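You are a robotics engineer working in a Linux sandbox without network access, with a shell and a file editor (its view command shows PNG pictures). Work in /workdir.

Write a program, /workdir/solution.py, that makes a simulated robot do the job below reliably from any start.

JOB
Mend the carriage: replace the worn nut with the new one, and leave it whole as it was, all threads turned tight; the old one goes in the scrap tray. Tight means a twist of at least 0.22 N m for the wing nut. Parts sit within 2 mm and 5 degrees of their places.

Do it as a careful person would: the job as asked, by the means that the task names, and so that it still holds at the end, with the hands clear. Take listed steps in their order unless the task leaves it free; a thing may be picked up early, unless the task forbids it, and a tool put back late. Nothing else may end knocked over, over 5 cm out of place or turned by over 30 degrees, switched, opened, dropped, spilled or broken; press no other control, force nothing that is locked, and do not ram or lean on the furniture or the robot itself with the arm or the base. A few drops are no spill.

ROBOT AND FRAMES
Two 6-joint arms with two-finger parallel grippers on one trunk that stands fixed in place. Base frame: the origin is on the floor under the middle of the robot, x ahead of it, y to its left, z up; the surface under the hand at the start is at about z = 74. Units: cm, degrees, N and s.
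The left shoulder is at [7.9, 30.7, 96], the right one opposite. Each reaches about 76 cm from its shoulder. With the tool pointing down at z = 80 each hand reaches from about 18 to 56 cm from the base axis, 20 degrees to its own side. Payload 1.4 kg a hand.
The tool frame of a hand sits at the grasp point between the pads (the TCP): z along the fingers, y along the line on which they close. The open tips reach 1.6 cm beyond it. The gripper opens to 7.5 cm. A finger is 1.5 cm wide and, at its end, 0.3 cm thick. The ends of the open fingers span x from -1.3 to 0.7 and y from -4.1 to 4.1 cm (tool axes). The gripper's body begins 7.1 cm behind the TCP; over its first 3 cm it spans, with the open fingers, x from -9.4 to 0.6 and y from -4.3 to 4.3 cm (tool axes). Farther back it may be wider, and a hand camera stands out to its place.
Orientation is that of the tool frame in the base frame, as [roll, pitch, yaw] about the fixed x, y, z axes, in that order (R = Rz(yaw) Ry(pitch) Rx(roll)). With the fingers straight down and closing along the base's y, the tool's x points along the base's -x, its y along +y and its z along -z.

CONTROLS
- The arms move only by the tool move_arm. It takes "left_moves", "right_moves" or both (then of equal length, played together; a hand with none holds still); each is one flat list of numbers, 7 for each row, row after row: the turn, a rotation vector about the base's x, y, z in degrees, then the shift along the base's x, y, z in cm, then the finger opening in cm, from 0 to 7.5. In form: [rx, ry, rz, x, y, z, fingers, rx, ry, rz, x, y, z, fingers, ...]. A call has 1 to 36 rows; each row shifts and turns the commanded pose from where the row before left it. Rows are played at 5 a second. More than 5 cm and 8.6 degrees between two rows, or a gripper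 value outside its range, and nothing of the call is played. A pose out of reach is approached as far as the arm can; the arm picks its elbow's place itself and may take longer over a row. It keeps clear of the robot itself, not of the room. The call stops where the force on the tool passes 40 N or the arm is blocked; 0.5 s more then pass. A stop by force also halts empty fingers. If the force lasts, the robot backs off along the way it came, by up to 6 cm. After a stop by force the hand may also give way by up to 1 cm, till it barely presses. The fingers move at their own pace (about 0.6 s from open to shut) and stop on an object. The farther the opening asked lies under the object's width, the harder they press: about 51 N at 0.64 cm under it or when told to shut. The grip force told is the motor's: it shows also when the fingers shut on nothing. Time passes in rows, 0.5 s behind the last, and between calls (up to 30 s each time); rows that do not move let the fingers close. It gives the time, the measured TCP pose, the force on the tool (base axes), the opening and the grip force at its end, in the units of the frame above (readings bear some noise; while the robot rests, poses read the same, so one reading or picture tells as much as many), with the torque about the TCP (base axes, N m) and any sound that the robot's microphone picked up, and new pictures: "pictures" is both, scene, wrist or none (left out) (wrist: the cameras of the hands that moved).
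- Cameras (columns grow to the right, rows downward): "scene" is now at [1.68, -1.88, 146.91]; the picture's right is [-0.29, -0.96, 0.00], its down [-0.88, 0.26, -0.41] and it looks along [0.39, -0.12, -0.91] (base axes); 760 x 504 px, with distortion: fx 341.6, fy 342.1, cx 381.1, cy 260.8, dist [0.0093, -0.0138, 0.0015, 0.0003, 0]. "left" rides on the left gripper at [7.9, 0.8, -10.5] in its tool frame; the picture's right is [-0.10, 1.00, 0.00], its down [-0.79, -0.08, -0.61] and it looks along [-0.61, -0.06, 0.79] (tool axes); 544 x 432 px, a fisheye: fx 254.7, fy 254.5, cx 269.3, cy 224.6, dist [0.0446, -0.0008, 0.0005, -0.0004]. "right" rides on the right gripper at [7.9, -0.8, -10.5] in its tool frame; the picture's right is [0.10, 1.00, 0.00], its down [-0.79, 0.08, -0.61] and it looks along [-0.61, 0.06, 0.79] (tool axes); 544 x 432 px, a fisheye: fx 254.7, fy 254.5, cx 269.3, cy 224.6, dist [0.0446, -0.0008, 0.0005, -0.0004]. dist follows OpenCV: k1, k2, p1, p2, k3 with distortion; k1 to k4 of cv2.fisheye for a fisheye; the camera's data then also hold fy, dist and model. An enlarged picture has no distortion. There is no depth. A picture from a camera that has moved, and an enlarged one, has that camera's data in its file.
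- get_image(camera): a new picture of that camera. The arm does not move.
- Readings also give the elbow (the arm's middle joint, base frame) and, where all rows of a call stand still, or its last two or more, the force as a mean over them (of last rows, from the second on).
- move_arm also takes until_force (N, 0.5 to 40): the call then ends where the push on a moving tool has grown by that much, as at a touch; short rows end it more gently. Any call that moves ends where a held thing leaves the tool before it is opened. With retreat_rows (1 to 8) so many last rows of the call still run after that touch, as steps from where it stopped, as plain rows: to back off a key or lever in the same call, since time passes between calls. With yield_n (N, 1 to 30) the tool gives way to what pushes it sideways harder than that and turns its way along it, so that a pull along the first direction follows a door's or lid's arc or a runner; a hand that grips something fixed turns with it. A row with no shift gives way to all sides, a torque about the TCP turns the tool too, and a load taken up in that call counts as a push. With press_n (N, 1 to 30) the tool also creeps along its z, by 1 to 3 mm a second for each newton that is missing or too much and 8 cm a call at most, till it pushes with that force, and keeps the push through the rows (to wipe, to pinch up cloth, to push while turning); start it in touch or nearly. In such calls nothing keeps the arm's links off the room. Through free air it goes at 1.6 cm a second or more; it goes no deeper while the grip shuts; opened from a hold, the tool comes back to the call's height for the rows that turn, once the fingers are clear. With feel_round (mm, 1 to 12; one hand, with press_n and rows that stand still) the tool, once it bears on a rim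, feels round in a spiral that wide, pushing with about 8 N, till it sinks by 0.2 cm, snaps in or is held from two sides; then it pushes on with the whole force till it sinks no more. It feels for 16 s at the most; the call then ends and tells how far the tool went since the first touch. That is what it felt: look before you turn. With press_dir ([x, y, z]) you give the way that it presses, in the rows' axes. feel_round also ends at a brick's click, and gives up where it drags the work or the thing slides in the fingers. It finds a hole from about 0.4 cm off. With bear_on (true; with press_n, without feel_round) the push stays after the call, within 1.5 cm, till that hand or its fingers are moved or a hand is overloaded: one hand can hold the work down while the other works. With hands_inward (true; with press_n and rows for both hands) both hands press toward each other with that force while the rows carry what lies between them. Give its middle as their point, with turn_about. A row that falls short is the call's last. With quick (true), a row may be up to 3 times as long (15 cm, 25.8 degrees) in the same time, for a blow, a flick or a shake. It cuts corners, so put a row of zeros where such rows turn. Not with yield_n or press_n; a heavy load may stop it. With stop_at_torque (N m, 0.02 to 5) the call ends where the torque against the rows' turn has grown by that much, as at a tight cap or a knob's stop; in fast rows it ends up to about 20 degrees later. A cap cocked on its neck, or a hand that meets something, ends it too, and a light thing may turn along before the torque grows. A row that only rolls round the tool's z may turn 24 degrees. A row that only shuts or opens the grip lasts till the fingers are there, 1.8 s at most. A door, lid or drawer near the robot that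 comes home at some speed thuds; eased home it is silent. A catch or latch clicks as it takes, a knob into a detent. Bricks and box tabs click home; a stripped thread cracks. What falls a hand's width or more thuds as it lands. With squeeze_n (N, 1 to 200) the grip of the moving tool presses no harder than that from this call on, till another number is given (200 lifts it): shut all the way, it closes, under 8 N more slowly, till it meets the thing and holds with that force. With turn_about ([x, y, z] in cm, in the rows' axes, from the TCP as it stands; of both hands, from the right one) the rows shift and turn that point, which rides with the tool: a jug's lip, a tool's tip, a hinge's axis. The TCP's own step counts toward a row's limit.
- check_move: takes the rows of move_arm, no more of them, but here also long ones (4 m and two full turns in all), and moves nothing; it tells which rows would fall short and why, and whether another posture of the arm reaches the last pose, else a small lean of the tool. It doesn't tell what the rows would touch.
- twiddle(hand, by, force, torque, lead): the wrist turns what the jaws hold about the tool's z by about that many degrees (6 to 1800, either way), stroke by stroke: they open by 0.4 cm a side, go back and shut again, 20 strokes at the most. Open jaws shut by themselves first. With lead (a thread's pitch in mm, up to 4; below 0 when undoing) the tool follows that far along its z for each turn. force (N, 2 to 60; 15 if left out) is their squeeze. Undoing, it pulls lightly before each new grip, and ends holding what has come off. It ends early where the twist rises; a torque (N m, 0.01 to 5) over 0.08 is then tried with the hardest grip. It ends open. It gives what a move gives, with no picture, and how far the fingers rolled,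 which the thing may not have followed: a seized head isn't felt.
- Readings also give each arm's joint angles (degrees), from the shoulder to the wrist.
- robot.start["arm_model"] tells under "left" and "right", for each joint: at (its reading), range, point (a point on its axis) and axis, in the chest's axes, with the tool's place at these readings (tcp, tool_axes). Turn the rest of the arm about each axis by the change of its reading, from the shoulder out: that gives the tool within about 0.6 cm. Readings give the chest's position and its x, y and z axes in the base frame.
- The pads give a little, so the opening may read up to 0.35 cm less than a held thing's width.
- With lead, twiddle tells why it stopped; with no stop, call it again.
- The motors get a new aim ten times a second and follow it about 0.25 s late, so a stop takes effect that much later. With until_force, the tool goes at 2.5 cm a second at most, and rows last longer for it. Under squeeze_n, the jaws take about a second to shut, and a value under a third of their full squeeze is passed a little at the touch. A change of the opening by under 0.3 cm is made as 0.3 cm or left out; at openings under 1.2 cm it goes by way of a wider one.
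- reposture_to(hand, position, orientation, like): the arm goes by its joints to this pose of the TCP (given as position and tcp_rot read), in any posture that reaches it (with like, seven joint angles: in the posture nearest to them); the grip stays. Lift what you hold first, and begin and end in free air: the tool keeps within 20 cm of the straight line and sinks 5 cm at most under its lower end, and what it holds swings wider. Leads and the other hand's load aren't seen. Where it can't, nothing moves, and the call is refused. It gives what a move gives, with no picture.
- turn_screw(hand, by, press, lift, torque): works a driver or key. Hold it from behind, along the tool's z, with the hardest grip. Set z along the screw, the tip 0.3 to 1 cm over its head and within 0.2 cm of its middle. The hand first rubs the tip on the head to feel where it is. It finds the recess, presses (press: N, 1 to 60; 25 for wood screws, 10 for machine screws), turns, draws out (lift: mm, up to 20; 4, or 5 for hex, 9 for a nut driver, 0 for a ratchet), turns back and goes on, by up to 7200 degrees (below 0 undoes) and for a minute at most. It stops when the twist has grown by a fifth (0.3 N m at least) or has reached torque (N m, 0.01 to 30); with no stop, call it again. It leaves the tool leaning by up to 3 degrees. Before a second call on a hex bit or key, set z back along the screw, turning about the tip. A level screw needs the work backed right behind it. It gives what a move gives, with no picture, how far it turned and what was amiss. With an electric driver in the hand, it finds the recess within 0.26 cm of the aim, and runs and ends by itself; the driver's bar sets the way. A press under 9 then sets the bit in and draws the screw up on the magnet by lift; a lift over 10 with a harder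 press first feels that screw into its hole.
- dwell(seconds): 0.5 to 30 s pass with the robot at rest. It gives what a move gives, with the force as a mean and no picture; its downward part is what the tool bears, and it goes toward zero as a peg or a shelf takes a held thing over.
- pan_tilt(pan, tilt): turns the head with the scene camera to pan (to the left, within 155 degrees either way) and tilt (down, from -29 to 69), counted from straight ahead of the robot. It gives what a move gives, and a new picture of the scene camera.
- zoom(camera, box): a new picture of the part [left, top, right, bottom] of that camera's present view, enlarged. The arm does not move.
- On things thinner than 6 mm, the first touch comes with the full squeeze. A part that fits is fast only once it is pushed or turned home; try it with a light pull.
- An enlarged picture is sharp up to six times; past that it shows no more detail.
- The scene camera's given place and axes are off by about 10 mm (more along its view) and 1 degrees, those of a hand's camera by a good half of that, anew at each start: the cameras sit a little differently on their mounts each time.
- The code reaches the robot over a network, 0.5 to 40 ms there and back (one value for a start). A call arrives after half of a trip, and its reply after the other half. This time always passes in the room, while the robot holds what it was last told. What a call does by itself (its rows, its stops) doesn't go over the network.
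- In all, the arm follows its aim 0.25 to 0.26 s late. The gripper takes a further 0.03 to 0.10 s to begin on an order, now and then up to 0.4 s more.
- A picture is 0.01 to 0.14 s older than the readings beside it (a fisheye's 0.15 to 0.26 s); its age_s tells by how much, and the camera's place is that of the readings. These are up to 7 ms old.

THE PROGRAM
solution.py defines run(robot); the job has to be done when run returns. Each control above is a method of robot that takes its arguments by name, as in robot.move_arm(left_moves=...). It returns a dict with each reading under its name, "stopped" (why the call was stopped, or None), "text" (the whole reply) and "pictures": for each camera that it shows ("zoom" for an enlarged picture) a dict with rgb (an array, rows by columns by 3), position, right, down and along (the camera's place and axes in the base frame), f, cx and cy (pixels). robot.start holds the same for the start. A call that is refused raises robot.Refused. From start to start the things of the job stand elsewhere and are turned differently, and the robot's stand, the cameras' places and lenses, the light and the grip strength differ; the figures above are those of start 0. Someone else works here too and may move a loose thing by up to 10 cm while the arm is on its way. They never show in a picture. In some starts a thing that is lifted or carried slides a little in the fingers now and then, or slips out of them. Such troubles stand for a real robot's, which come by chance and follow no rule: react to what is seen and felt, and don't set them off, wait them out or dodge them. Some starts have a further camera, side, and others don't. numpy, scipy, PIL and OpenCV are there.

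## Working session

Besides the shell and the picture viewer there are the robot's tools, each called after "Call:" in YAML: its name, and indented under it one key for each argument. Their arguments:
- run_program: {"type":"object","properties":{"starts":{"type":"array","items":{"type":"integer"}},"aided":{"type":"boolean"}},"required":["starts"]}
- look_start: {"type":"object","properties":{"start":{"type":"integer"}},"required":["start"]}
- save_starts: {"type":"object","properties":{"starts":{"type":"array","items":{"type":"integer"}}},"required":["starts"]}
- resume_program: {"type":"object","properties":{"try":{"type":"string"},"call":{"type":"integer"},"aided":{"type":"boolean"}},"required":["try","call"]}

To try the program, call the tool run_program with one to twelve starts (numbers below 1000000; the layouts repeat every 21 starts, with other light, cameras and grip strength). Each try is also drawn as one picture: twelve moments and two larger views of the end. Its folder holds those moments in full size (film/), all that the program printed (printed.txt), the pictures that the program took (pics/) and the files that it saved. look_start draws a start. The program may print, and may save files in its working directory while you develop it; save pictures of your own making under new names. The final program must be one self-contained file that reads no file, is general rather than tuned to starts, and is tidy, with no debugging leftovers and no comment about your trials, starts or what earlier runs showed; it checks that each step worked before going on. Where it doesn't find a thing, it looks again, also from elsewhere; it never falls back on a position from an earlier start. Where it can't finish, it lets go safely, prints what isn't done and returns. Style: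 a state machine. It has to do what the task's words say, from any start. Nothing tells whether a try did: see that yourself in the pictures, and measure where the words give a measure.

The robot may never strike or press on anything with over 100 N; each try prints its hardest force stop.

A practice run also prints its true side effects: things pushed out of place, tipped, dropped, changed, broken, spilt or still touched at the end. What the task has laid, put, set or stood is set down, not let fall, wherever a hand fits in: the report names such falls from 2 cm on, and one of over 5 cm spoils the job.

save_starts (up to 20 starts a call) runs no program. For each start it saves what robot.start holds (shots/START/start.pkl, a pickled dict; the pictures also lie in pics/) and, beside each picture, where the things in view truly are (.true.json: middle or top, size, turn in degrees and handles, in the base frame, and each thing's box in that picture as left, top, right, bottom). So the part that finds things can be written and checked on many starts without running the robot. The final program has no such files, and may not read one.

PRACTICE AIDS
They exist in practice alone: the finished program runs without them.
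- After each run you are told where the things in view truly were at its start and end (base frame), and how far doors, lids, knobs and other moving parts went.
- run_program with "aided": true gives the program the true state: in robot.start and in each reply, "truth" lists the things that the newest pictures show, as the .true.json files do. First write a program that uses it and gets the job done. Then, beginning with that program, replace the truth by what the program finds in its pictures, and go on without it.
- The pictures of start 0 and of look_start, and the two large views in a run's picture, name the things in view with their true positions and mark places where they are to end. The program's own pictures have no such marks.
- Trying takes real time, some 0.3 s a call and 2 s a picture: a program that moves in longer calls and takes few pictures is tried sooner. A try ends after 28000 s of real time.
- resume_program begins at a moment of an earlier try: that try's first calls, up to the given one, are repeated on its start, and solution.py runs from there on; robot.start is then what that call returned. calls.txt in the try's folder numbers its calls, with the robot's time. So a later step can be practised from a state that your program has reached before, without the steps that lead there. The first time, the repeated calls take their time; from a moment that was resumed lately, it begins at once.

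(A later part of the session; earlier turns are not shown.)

View /workdir/pics/m.png

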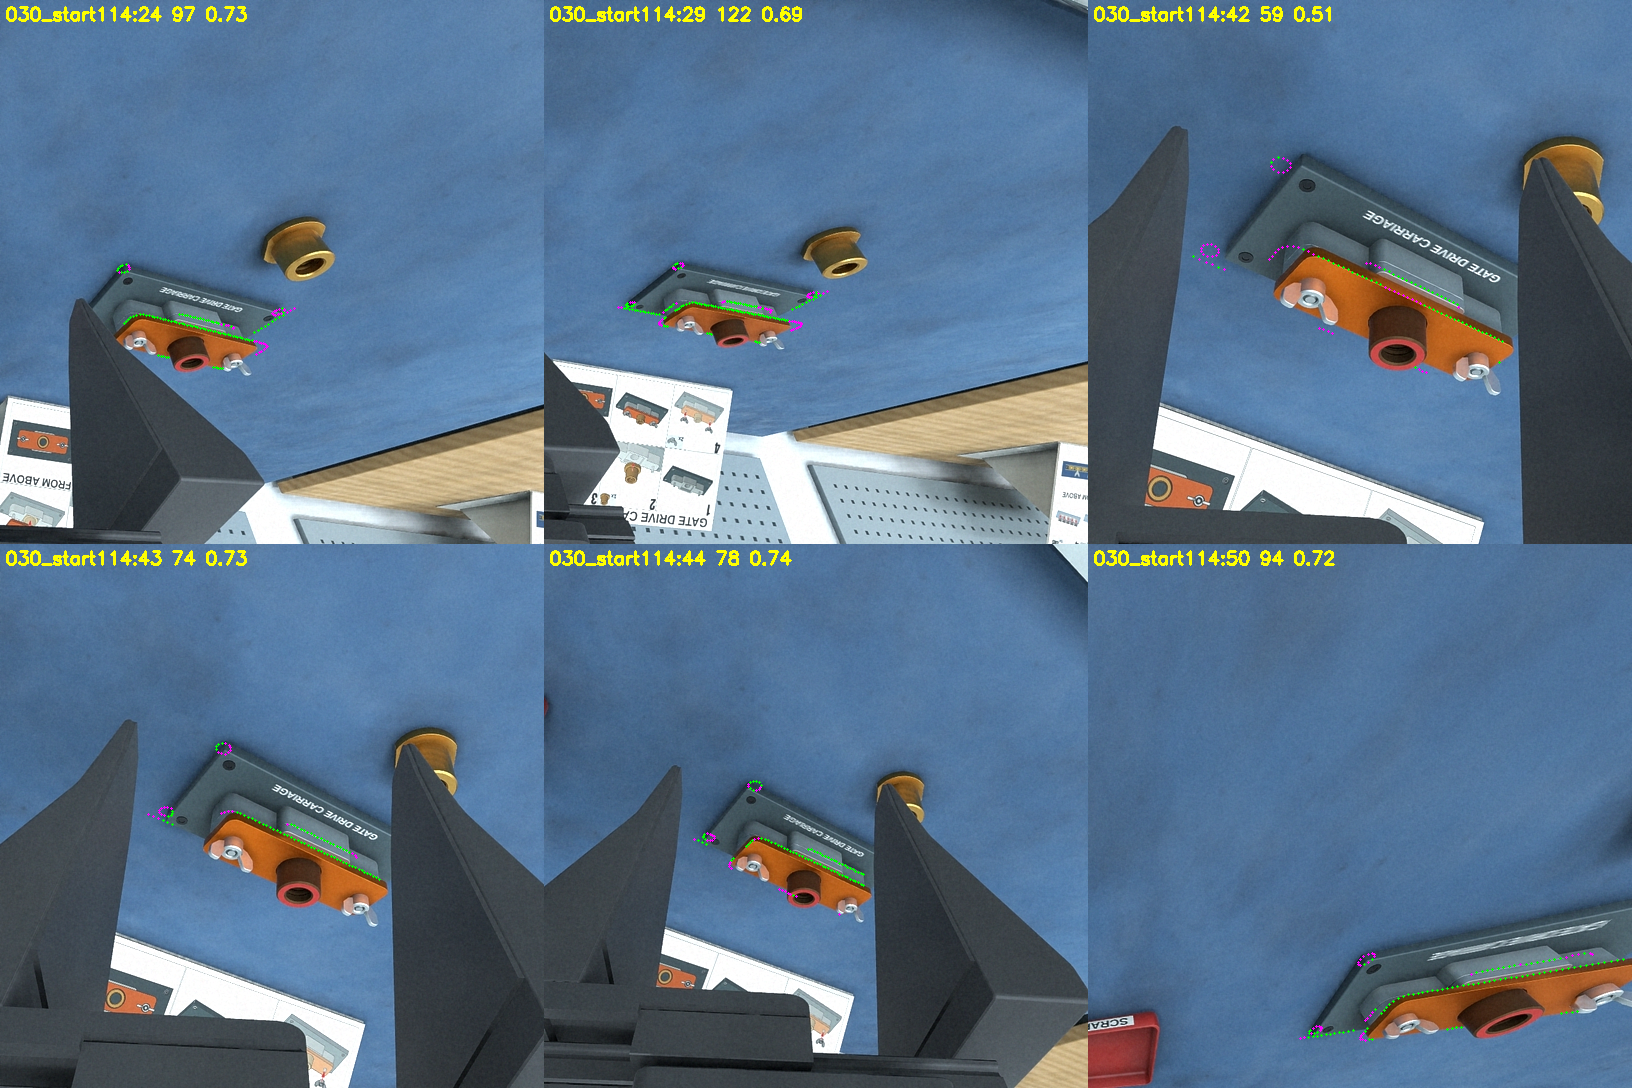

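```bash
cd /workdir/dev && wc -l p*.py && cat p1_geom.py p2_vision.py p3_models.py
```

```text
  164 p1_geom.py
  229 p2_vision.py
  134 p3_models.py
  194 p4_arm.py
  323 p5_bench.py
  333 p6_job.py
  308 p7_states.py
 1685 total
import copy
from dataclasses import dataclass, replace
from functools import partial
from itertools import product

import cv2
import numpy as np
from scipy.ndimage import gaussian_filter1d, maximum_filter1d
from scipy.spatial import ConvexHull

inv = np.linalg.inv
norm = np.linalg.norm


# ---------------------------------------------------------------- poses (cm, degrees)

def rot(vector):
    return cv2.Rodrigues(np.radians(np.asarray(vector, float)))[0]


def rotvec(R):
    return np.degrees(cv2.Rodrigues(np.ascontiguousarray(R[:3, :3]))[0].ravel())


def pose(p=(0, 0, 0), R=None):
    M = np.eye(4)
    M[:3, 3] = p
    if R is not None:
        M[:3, :3] = R
    return M


def shift(x=0., y=0., z=0.):
    return pose((x, y, z))


def turn(x=0., y=0., z=0.):
    return pose(R=rot((x, y, z)))


def twist(v):
    """Pose from a rotation vector and a shift."""
    return pose(v[3:6], rot(v[:3]))


def untwist(M):
    return np.r_[rotvec(M), M[:3, 3]]


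def step_to(A, B):
    """The turn and the shift, in base axes, that take A to B."""
    return np.r_[rotvec(B @ inv(A)), B[:3, 3] - A[:3, 3]]


def stepped(A, step):
    return pose(A[:3, 3] + step[3:], rot(step[:3]) @ A[:3, :3])


def carry(M, points):
    return np.asarray(points, float) @ M[:3, :3].T + M[:3, 3]


def heading(M):
    return np.degrees(np.arctan2(M[1, 0] - M[0, 1], M[0, 0] + M[1, 1]))


def tilt(M):
    return np.degrees(np.arccos(np.clip(M[2, 2], -1, 1)))


def wrap(angle, period=360.):
    return (angle + period / 2) % period - period / 2


def blend(A, B, u):
    return stepped(A, u * step_to(A, B))


def spread(*sigmas):
    return np.diag(np.square(sigmas, dtype=float))


def lattice(step, x, y, z=0.):
    """Points in a box about the origin, with these half sizes."""
    return np.array(list(product(*(step * np.arange(-round(h / step), round(h / step) + 1) for h in (x, y, z)))))


def sweep(limit, step):
    """Values up to the limit on either side of zero, the smallest first."""
    return sorted(np.arange(-limit, limit + step / 2, step), key=abs)


def tool_at(p, yaw=0., lean=0.):
    """Tool pose with the fingers down, leaning away from the hand's camera."""
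    return pose(p) @ turn(z=yaw) @ turn(y=180 - lean)


def yaw_of(H):
    return np.degrees(np.arctan2(-H[0, 1], H[1, 1]))


def flat(M, z):
    """The upright pose at height z that is nearest to M."""
    return shift(M[0, 3], M[1, 3], z) @ turn(z=heading(M))


def spin(H, angle):
    """H turned about the vertical through its own origin."""
    return pose(H[:3, 3], rot((0, 0, angle)) @ H[:3, :3])


def between(A, B, step=4., swing=7.5):
    """Tool poses from A to B; the yaw never passes behind the wrist."""
    a, b = yaw_of(A), yaw_of(B)
    A, B = spin(A, -a), spin(B, -b)
    count = int(max(norm(B[:3, 3] - A[:3, 3]) / step, np.hypot(b - a, norm(rotvec(B @ inv(A)))) / swing)) + 1
    return [spin(blend(A, B, u), a + u * (b - a)) for u in np.arange(1, count + 1) / count]


class Chain:
    """Kinematics of one arm."""
    MOVING = [0, 1, 3, 4, 5, 6]
    LEAST_BEND = 14.    # of the elbow; a straighter arm shakes and misreads forces

    def __init__(self, model, chest):
        self.points = np.array(model['point'])[self.MOVING] + chest
        axes = np.array(model['axis'])[self.MOVING]
        self.axes = axes / norm(axes, axis=1)[:, None]
        self.home = np.array(model['at'])[self.MOVING]
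        self.low, self.high = np.array(model['range'])[self.MOVING].T
        upper, lower = np.diff(self.points[1:4], axis=0)
        self.low[2] = self.home[2] - np.degrees(np.arccos(upper @ lower / norm(upper) / norm(lower))) + self.LEAST_BEND
        self.tool = pose(np.array(model['tcp']) + chest, rot(rotvec(np.array(model['tool_axes']).T)))

    def forward(self, q):
        """Tool pose, and its Jacobian (turn, then shift, per degree) in the base frame."""
        R, t = np.eye(3), np.zeros(3)
        axes, points = np.empty((6, 3)), np.empty((6, 3))
        for j in range(6):
            axes[j], points[j] = R @ self.axes[j], R @ self.points[j] + t
            Q = rot(self.axes[j] * (q[j] - self.home[j]))
            t = t + R @ (self.points[j] - Q @ self.points[j])
            R = R @ Q
        H = pose(t, R) @ self.tool
        return H, np.r_[axes.T, np.radians(np.cross(axes, H[:3, 3] - points)).T]

    def inverse(self, H, q, offset=0.):
        """Joint readings near q that give H, and how far they miss it."""
        scale = np.array([.35, .35, .35, 1, 1, 1])
        q = np.array(q, float)
        for _ in range(30):
            now, J = self.forward(q + offset)
            miss = scale * np.r_[rotvec(H @ inv(now)), H[:3, 3] - now[:3, 3]]
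            if norm(miss) < 2e-3:
                break
            J = J * scale[:, None]
            for _ in range(2):
                step = np.linalg.solve(J.T @ J + 2e-4 * np.eye(6), J.T @ miss)
                J = J * ~(((q <= self.low) & (step < 0)) | ((q >= self.high) & (step > 0)))
            moved = np.clip(q + step * 20 / max(20, np.abs(step).max()), self.low, self.high)
            if np.abs(moved - q).max() < 5e-3:
                break
            q = moved
        return q, norm(miss)


# ---------------------------------------------------------------- pictures and edge fitting

# Colour weights that are higher inside an outline than outside it; ANY takes any contrast.
WARM = np.array([1., 0, -1])
BRIGHT_RED = np.array([1., 0, 0])
RED = np.array([.5, -1, .5])
NOT_BLUE = np.array([0, 2., -2])
LIGHT = np.ones(3) / 3
DARK = -LIGHT
ANY = np.zeros(3)


class View:
    """A picture and its lens."""

    def __init__(self, picture):
        self.rgb = np.asarray(picture['rgb'], np.float32)
        self.size = np.array(self.rgb.shape[1::-1])
        self.f = np.array([picture['f'], picture.get('fy', picture['f'])])
        self.centre = np.array([picture['cx'], picture['cy']])
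        self.fisheye = np.array(picture['dist'][:4]) if picture.get('model') == 'fisheye' else None

    def bend(self, angle):
        return angle * (1 + sum(k * angle ** (2 * i + 2) for i, k in enumerate(self.fisheye)))

    def project(self, X):
        if self.fisheye is None:
            return X[..., :2] / np.maximum(X[..., 2:], .5) * self.f + self.centre
        r = norm(X[..., :2], axis=-1, keepdims=True) + 1e-9
        return X[..., :2] / r * self.bend(np.minimum(np.arctan2(r, X[..., 2:]), 1.6)) * self.f + self.centre

    def rays(self, uv):
        xy = (np.asarray(uv, float) - self.centre) / self.f
        if self.fisheye is not None:
            r = norm(xy, axis=-1, keepdims=True) + 1e-9
            angles = np.linspace(0, 1.5, 200)
            xy = xy / r * np.tan(np.interp(r, self.bend(angles), angles))
        return np.concatenate([xy, np.ones_like(xy[..., :1])], -1)

    def shows(self, X, margin=4):
        uv = self.project(X)
        return (X[..., 2] > 2) & (uv > margin).all(-1) & (uv < self.size - 1 - margin).all(-1)

    def blurred(self, sigma):
        soft = copy.copy(self)
        soft.rgb = cv2.GaussianBlur(self.rgb, (0, 0), sigma)
        return soft

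    def colours(self, uv):
        flat = np.asarray(uv, np.float32).reshape(len(uv), -1, 2)
        out = cv2.remap(self.rgb, flat[..., 0], flat[..., 1], cv2.INTER_LINEAR, borderMode=cv2.BORDER_REPLICATE)
        return out.reshape(uv.shape[:-1] + (3,))


def rounded(a, b, r, step=.3, centre=(0, 0)):
    """Outline of a rounded rectangle: rows of x, y and the outward normal."""
    rows = []
    for k, corner in enumerate([(a - r, b - r), (r - a, b - r), (r - a, r - b), (a - r, r - b)]):
        n = np.array([np.cos(k * np.pi / 2), np.sin(k * np.pi / 2)])
        length = 2 * ((a if k % 2 else b) - r)
        count = round(length / step)
        for i in range(count):
            rows.append([*(corner + r * n + np.array([n[1], -n[0]]) * length * (1 - (i + .5) / count)), *n])
        count = round(r * np.pi / 2 / step)
        for i in range(count):
            angle = (k + (i + .5) / count) * np.pi / 2
            n = np.array([np.cos(angle), np.sin(angle)])
            rows.append([*(corner + r * n), *n])
    return np.array(rows) + [*centre, 0, 0]


def circle(r, centre=(0, 0), count=24):
    angle = (np.arange(count) + .5) * 2 * np.pi / count
    n = np.c_[np.cos(angle), np.sin(angle)]
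    return np.c_[r * n + centre, n]


def rim(outline, z, colour):
    """Edge samples (point, tangent, colour weights) of an outline at height z."""
    n = len(outline)
    return np.c_[outline[:, :2], np.broadcast_to(z, n), -outline[:, 3], outline[:, 2], np.zeros(n),
                 np.tile(colour, (n, 1))]


def line(a, b, colour, count):
    """Edge samples from a to b, with the inside on their left as the camera sees them."""
    a, b = np.array(a, float), np.array(b, float)
    return np.c_[np.linspace(a, b, count), np.tile(np.r_[(b - a) / norm(b - a), colour], (count, 1))]


def facing(outline, eye):
    return ((eye[:2] - outline[:, :2]) * outline[:, 2:]).sum(1) > 0


def lathe(*profile, centre=(0, 0)):
    """Corner points of a round part from its (radius, height) profile."""
    return np.vstack([rim(circle(r, centre, 48), z, ANY)[:, :3] for r, z in profile])


def slab(outline, z0, z1):
    return np.vstack([rim(outline, z, ANY)[:, :3] for z in (z0, z1)])


def silhouette(corners, eye, colour, step):
    """Edge samples round a convex part as it is seen from the eye."""
    rays = corners - eye
    along = rays.mean(0)
    u = np.cross(along, (.6, .8, .01))
    v = np.cross(along, u)
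    image = rays @ np.c_[u / norm(u), v / norm(v)] / (rays @ along)[:, None] * (along @ along)
    ring = ConvexHull(image).vertices[::-1]
    ring = np.r_[ring, ring[0]]
    ends = np.r_[0, np.cumsum(norm(np.diff(image[ring], axis=0), axis=1))]
    at = np.interp(np.arange(step / 2, ends[-1], step), ends, np.arange(len(ring)))
    a, b = corners[ring[at.astype(int)]], corners[ring[at.astype(int) + 1]]
    return np.c_[a + (at % 1)[:, None] * (b - a), (b - a) / norm(b - a, axis=1)[:, None], np.tile(colour, (len(at), 1))]


def prism(outline, z0, z1, grow=0.):
    """A convex solid as rows of half spaces."""
    o = outline[np.unique(outline[:, 2:].round(2), axis=0, return_index=True)[1]]
    sides = np.c_[o[:, 2:], np.zeros(len(o)), -(o[:, :2] * o[:, 2:]).sum(1) - grow]
    return np.r_[sides, [[0, 0, 1, -z1 - grow], [0, 0, -1, z0]]]


def hull(points, grow=0.):
    return np.unique(ConvexHull(points).equations.round(5), axis=0) - [0, 0, 0, grow]


def placed(solids, M):
    return [S @ inv(M) for S in solids]


def hidden(points, eye, solids):
    out = np.zeros(len(points), bool)
    for S in solids:
        depth, rate = points @ S[:, :3].T + S[:, 3], (eye - points) @ S[:, :3].T
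        t = -depth / np.where(np.abs(rate) < 1e-9, 1e-9, rate)
        out |= np.where(rate >= 0, t, 1).min(1) > np.maximum(np.where(rate < 0, t, 0).max(1), .004)
    return out


def unhidden(edges, eye, solids):
    return edges[~hidden(edges[:, :3], eye, solids)]


def normals(view, M, edges):
    """Pixel, tangent and outward normal of every sample."""
    uv = view.project(carry(M, edges[:, :3]))
    t = view.project(carry(M, edges[:, :3] + .01 * edges[:, 3:6])) - uv
    t /= norm(t, axis=1)[:, None] + 1e-12
    return uv, t, np.c_[-t[:, 1], t[:, 0]]


def strength(step, edges):
    """How much a colour step from outside to inside speaks for each edge."""
    colour = edges[:, 6:]
    return np.where(colour.any(1), (step * colour).sum(-1), norm(step, axis=-1) / 1.7)


def visible(view, M, model, blockers):
    eye = inv(M)[:3, 3]
    edges = unhidden(model(eye), eye, placed(blockers, inv(M)))
    return edges[view.shows(carry(M, edges[:, :3]))]


def scan(view, guesses, offsets, model, gap, blockers=(), keep=1):
    """The guesses, each moved by its best offset, whose edges stand out most; gap is in pixels."""
    soft, ranked = view.blurred(gap / 2), []
    for M in guesses:
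        edges = visible(view, M, model, blockers)
        if len(edges) >= 8:
            n = gap * normals(view, M, edges)[2]
            uv = view.project(carry(M, edges[:, :3]) + offsets[:, None])
            score = np.tanh(strength(soft.colours(uv - n) - soft.colours(uv + n), edges) / 25).mean(1)
            ranked.append((score.max(), pose(offsets[score.argmax()]) @ M))
    return [M for _, M in sorted(ranked, key=lambda entry: -entry[0])[:keep]]


def search(view, M, edges, reach):
    """Where the picture has each edge, within reach pixels of the model."""
    offsets = np.arange(-reach - 3, reach + 3.1, .5)
    uv, t, n = normals(view, M, edges)
    grid = (uv[:, None, None] + offsets[:, None, None] * n[:, None, None]
            + np.array([-1.5, 0, 1.5])[:, None] * t[:, None, None])
    slope = 2 * gaussian_filter1d(view.colours(grid).mean(2), 2, axis=1, order=1, mode='nearest')
    g = strength(-slope.swapaxes(0, 1), edges).T
    core = g[:, 6:-6]
    peaks = np.where((core >= g[:, 5:-7]) & (core >= g[:, 7:-5]), core, 0)
    k = np.argmax(peaks * np.exp(-.5 * (offsets[6:-6] / reach) ** 2), 1)
    i = np.arange(len(edges))
    a, b, c = g[i, k + 5], g[i, k + 6], g[i, k + 7]
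    offset = offsets[k + 6] + .5 * np.clip(.5 * (a - c) / np.minimum(a - 2 * b + c, -1e-6), -1, 1)
    return uv + offset[:, None] * n, n, peaks[i, k] > 2


class Match:
    """A fitted pose in the camera's frame, with its support and its information matrix."""

    def __init__(self, M, count=0, share=0., information=None):
        self.M, self.count, self.share, self.information = M, count, share, information


def fit(view, guess, model, doubt, reaches=(12, 7, 4, 3, 3), blockers=(), start=None):
    """Fit model(eye) -> edges to the picture; doubt is the covariance of the guess."""
    M = guess if start is None else start
    prior = inv(doubt)
    for reach in reaches:
        edges = visible(view, M, model, blockers)
        if len(edges) < 8:
            return Match(M)
        points = edges[:, :3]
        found, n, clear = search(view, M, edges, reach)
        for tolerance in (.6, .4, .3, .25):
            X = carry(M, points)
            uv = view.project(X)
            error = ((found - uv) * n).sum(1)
            g = np.stack([((view.project(X + 1e-3 * axis) - uv) * n).sum(1) for axis in M[:3, :3].T], 1) * 1e3
            J = np.c_[np.radians(np.cross(points, g)), g]
            s = max(1., reach * tolerance)
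            w = clear / (1 + (error / s) ** 2) ** 2 / (1.5 * s) ** 2
            information = J.T @ (J * w[:, None])
            M = M @ twist(np.linalg.solve(information + prior, J.T @ (w * error) - prior @ untwist(inv(guess) @ M)))
    good = clear & (np.abs(((found - view.project(carry(M, points))) * n).sum(1)) < 1.5)
    match = Match(M, good.sum(), good.mean(), information)
    match.debug = (view, points, good)  # DEV
    return match


# ---------------------------------------------------------------- shapes

def finger_edges(width):
    """The fingers' outer edges and ends as the hand's camera sees them."""
    edges = []
    for s in (-1, 1):
        for sections in (((1.35, .33), (-.6, .668)), ((-1.2, .792), (-3.5, 1.735))):
            ends = [(.62 - .006 * z, s * (width / 2 + thick), z) for z, thick in sections]
            edges.append(line(*ends[::-s], DARK, 10))
        y = s * (width / 2 + .19)
        edges.append(line((.61, y + .04, 1.6), (.61, y - .04, 1.6), DARK, 3))
    return np.vstack(edges)


FINGER = [(1.6, -.4, .3), (-.85, -2.8, .7), (-3.5, -7, 1.8), (-4.5, -9.4, 4)]  # z, back edge's x, thickness


def hand_solids(width, grow=.2):
    fingers = [hull([(x, s * (width / 2 + y), z) for z, back, thick in FINGER[i:i + 2]
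                     for x in (.65, back) for y in (0, thick)], grow) for s in (-1, 1) for i in range(3)]
    return fingers + [hull(list(product((-9.4, .8), (-8, 8), (-4.5, -12))))]


def hand_points(width):
    """Points on the underside of the hand and its camera; the first four are the fingertips."""
    fingers = [(x, s * (width / 2 + thick), z) for z, back, thick in FINGER for x in (.6, back) for s in (-1, 1)]
    body = product((.6, -4.4, -9.6), (-3, 0, 3), [-5.5])
    camera = product((2, 5, 7.5, 9.5), (-1.5, 1.5), [-10.8])
    return np.array([*fingers, *body, *camera])


@dataclass
class Shape:
    """A kind of thing, in a frame on its underside with y along its length."""
    edges: callable          # eye -> edge samples
    solids: list             # prisms that cover it
    size: tuple              # half width, half length, height
    tint: float              # its blueness is below this, the table's being 1
    area: float              # of its patch of colour from above
    grip_width: float = 0.
    grip_height: float = 0.  # of the fingertips
    grip_yaw: float = None   # None for a round thing


SINK = .06          # solids end this far under a top, so as not to hide its edges


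def block(a, b, r, z0, z1, centre=(0, 0)):
    return prism(rounded(a + .08, b + .08, r, centre=centre), z0, z1 - SINK)


STUDS = (-6.4, 6.4)
PITCH = .125        # of the studs' thread
THREAD = .7         # height over the plate at which a wing nut comes off its thread
PLATE_SEAT, NUT_SEAT, WING_SEAT, STUD_TOP, TRAY_FLOOR = 4., 3.2, 4.8, 5.93, .4

BASE_RIM = rounded(4.99, 10.48, 0, .4)
SCREW_RIMS = np.vstack([circle(.5, (x, y), 12) for x in (-3.895, 3.895) for y in (-9.39, 9.39)])
BOSS_RIM, LOBE_RIM = rounded(2.9, 3.39, .5), rounded(1.59, 7.99, .8)
BODY_RIM = np.r_[BOSS_RIM[(np.abs(BOSS_RIM[:, 0]) > 1.8)], LOBE_RIM[np.abs(LOBE_RIM[:, 1]) > 3.6]]
POCKET_RIM = rounded(2.275, 2.575, 0)
BODY = [block(2.9, 3.4, .5, 1.2, 4), block(1.6, 8, .8, 1.2, 4)] + [block(.4, .4, .4, 4, STUD_TOP, (0, y)) for y in STUDS]
PLATE_RIM = rounded(2.5, 8, .9)
WING = [(.64, .4), (.82, .38), (1.3, .6), (1.795, 1.15), (1.905, 1.8), (1.742, 2.115), (1.55, 2.19), (1.098, 2.19),
        (.642, 1.17)]
WING_PARTS = [np.array([(x, s * r, z) for r, z in WING for x in (-.195, .195)]) for s in (-1, 1)]
WING_PARTS.append(lathe((.72, 0), (.853, .13), (.853, 1.075)))
WING_HULLS = [hull(part, -.02) for part in WING_PARTS]
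FLANGE_RIM = np.array([(2.19 * np.sign(x), y, np.sign(x), 0) if abs(x) > 2.19 else (x, y, nx, ny)
                       for x, y, nx, ny in circle(2.485, count=60)])
BARREL = lathe((1.8, .8), (1.8, 3.88), (1.65, 4))
BARREL_HULL = [hull(BARREL, -.02)]
FITTED_PARTS = [block(1.8, 1.8, 1.8, 4, 7.2), block(2.55, 8, .9, 4, 4.8)] \
    + [block(.9, 1.9, .9, 4.8, 7, (0, y)) for y in STUDS]
TRAY_CORNERS = slab(rounded(6, 6.5, 1), 0, 2.8)


def bare_carriage_edges(eye):
    edges = np.r_[rim(BASE_RIM[~facing(BASE_RIM, eye)], 1.16, NOT_BLUE), rim(SCREW_RIMS, 1.25, DARK),
                  rim(BODY_RIM, 3.98, LIGHT), rim(POCKET_RIM, 3.98, DARK)]
    return unhidden(edges, eye, BODY)


def whole_carriage_edges(eye, plate=shift(z=PLATE_SEAT)):
    outline = plate_edges(eye)
    outline[:, :3] = carry(plate, outline[:, :3])
    return unhidden(np.r_[bare_carriage_edges(eye), outline], eye, FITTED_PARTS)


def plate_edges(eye):
    return rim(PLATE_RIM, .755, WARM)


def wing_nut_edges(eye):
    return unhidden(np.vstack([silhouette(part, eye, ANY, .12) for part in WING_PARTS]), eye, WING_HULLS)


def ring_edges(z):
    return np.r_[rim(circle(1.66), z + 4.01, RED), rim(circle(1.14), z + 4.01, -RED)]


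def barrel_edges(eye):
    edges = silhouette(BARREL, eye, ANY, .25)
    return edges[edges[:, 2] > 1.2]


def worn_nut_edges(eye):
    sides = barrel_edges(eye)
    return np.r_[sides[sides[:, 2] < 3.8], ring_edges(0)]


def new_nut_edges(eye):
    top, bore = circle(1.8, count=40), circle(1.)
    return np.r_[barrel_edges(eye), unhidden(rim(FLANGE_RIM, .8, BRIGHT_RED), eye, BARREL_HULL),
                 rim(top[facing(top, eye)], 3.88, BRIGHT_RED), rim(bore[~facing(bore, eye)], 3.85, -BRIGHT_RED)]


def tray_edges(eye):
    return silhouette(TRAY_CORNERS, eye, WARM, .4)


NUT_SOLIDS = [block(2.2, 2.5, 2, 0, .8), block(1.8, 1.8, 1.8, .8, 4)]
TRAY_SOLIDS = [block(6, 6.5, 0, 0, TRAY_FLOOR)] + [block(.15, 6.5, 0, 0, 2.8, (x, 0)) for x in (-5.85, 5.85)] \
    + [block(6, .15, 0, 0, 2.8, (0, y)) for y in (-6.35, 6.35)]
WHOLE_CARRIAGE = Shape(whole_carriage_edges, BODY + [block(5, 10.5, 0, 0, 1.2)], (5, 10.5, 6), -.4, 85)
BARE_CARRIAGE = Shape(bare_carriage_edges, WHOLE_CARRIAGE.solids, (5, 10.5, 6), -.4, 85)
PLATE = Shape(plate_edges, [block(2.5, 8, .9, 0, .8)], (2.5, 8, .8), -.4, 70, 5., .2, 90.)
WING_NUT = Shape(wing_nut_edges, [block(.85, .85, .85, 0, 1.1), block(.2, 1.9, .2, .4, 2.2)], (.85, 1.9, 2.2),
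                 .65, 4, 3.8, .65, 0.)
WORN_NUT = Shape(worn_nut_edges, NUT_SOLIDS, (2.5, 2.5, 4), 0, 24, 3.6, 1.8)
NEW_NUT = Shape(new_nut_edges, NUT_SOLIDS, (2.5, 2.5, 4), -.4, 24, 3.6, 1.8)
TRAY = Shape(tray_edges, TRAY_SOLIDS, (6, 6.5, 2.8), -.4, 170)
```

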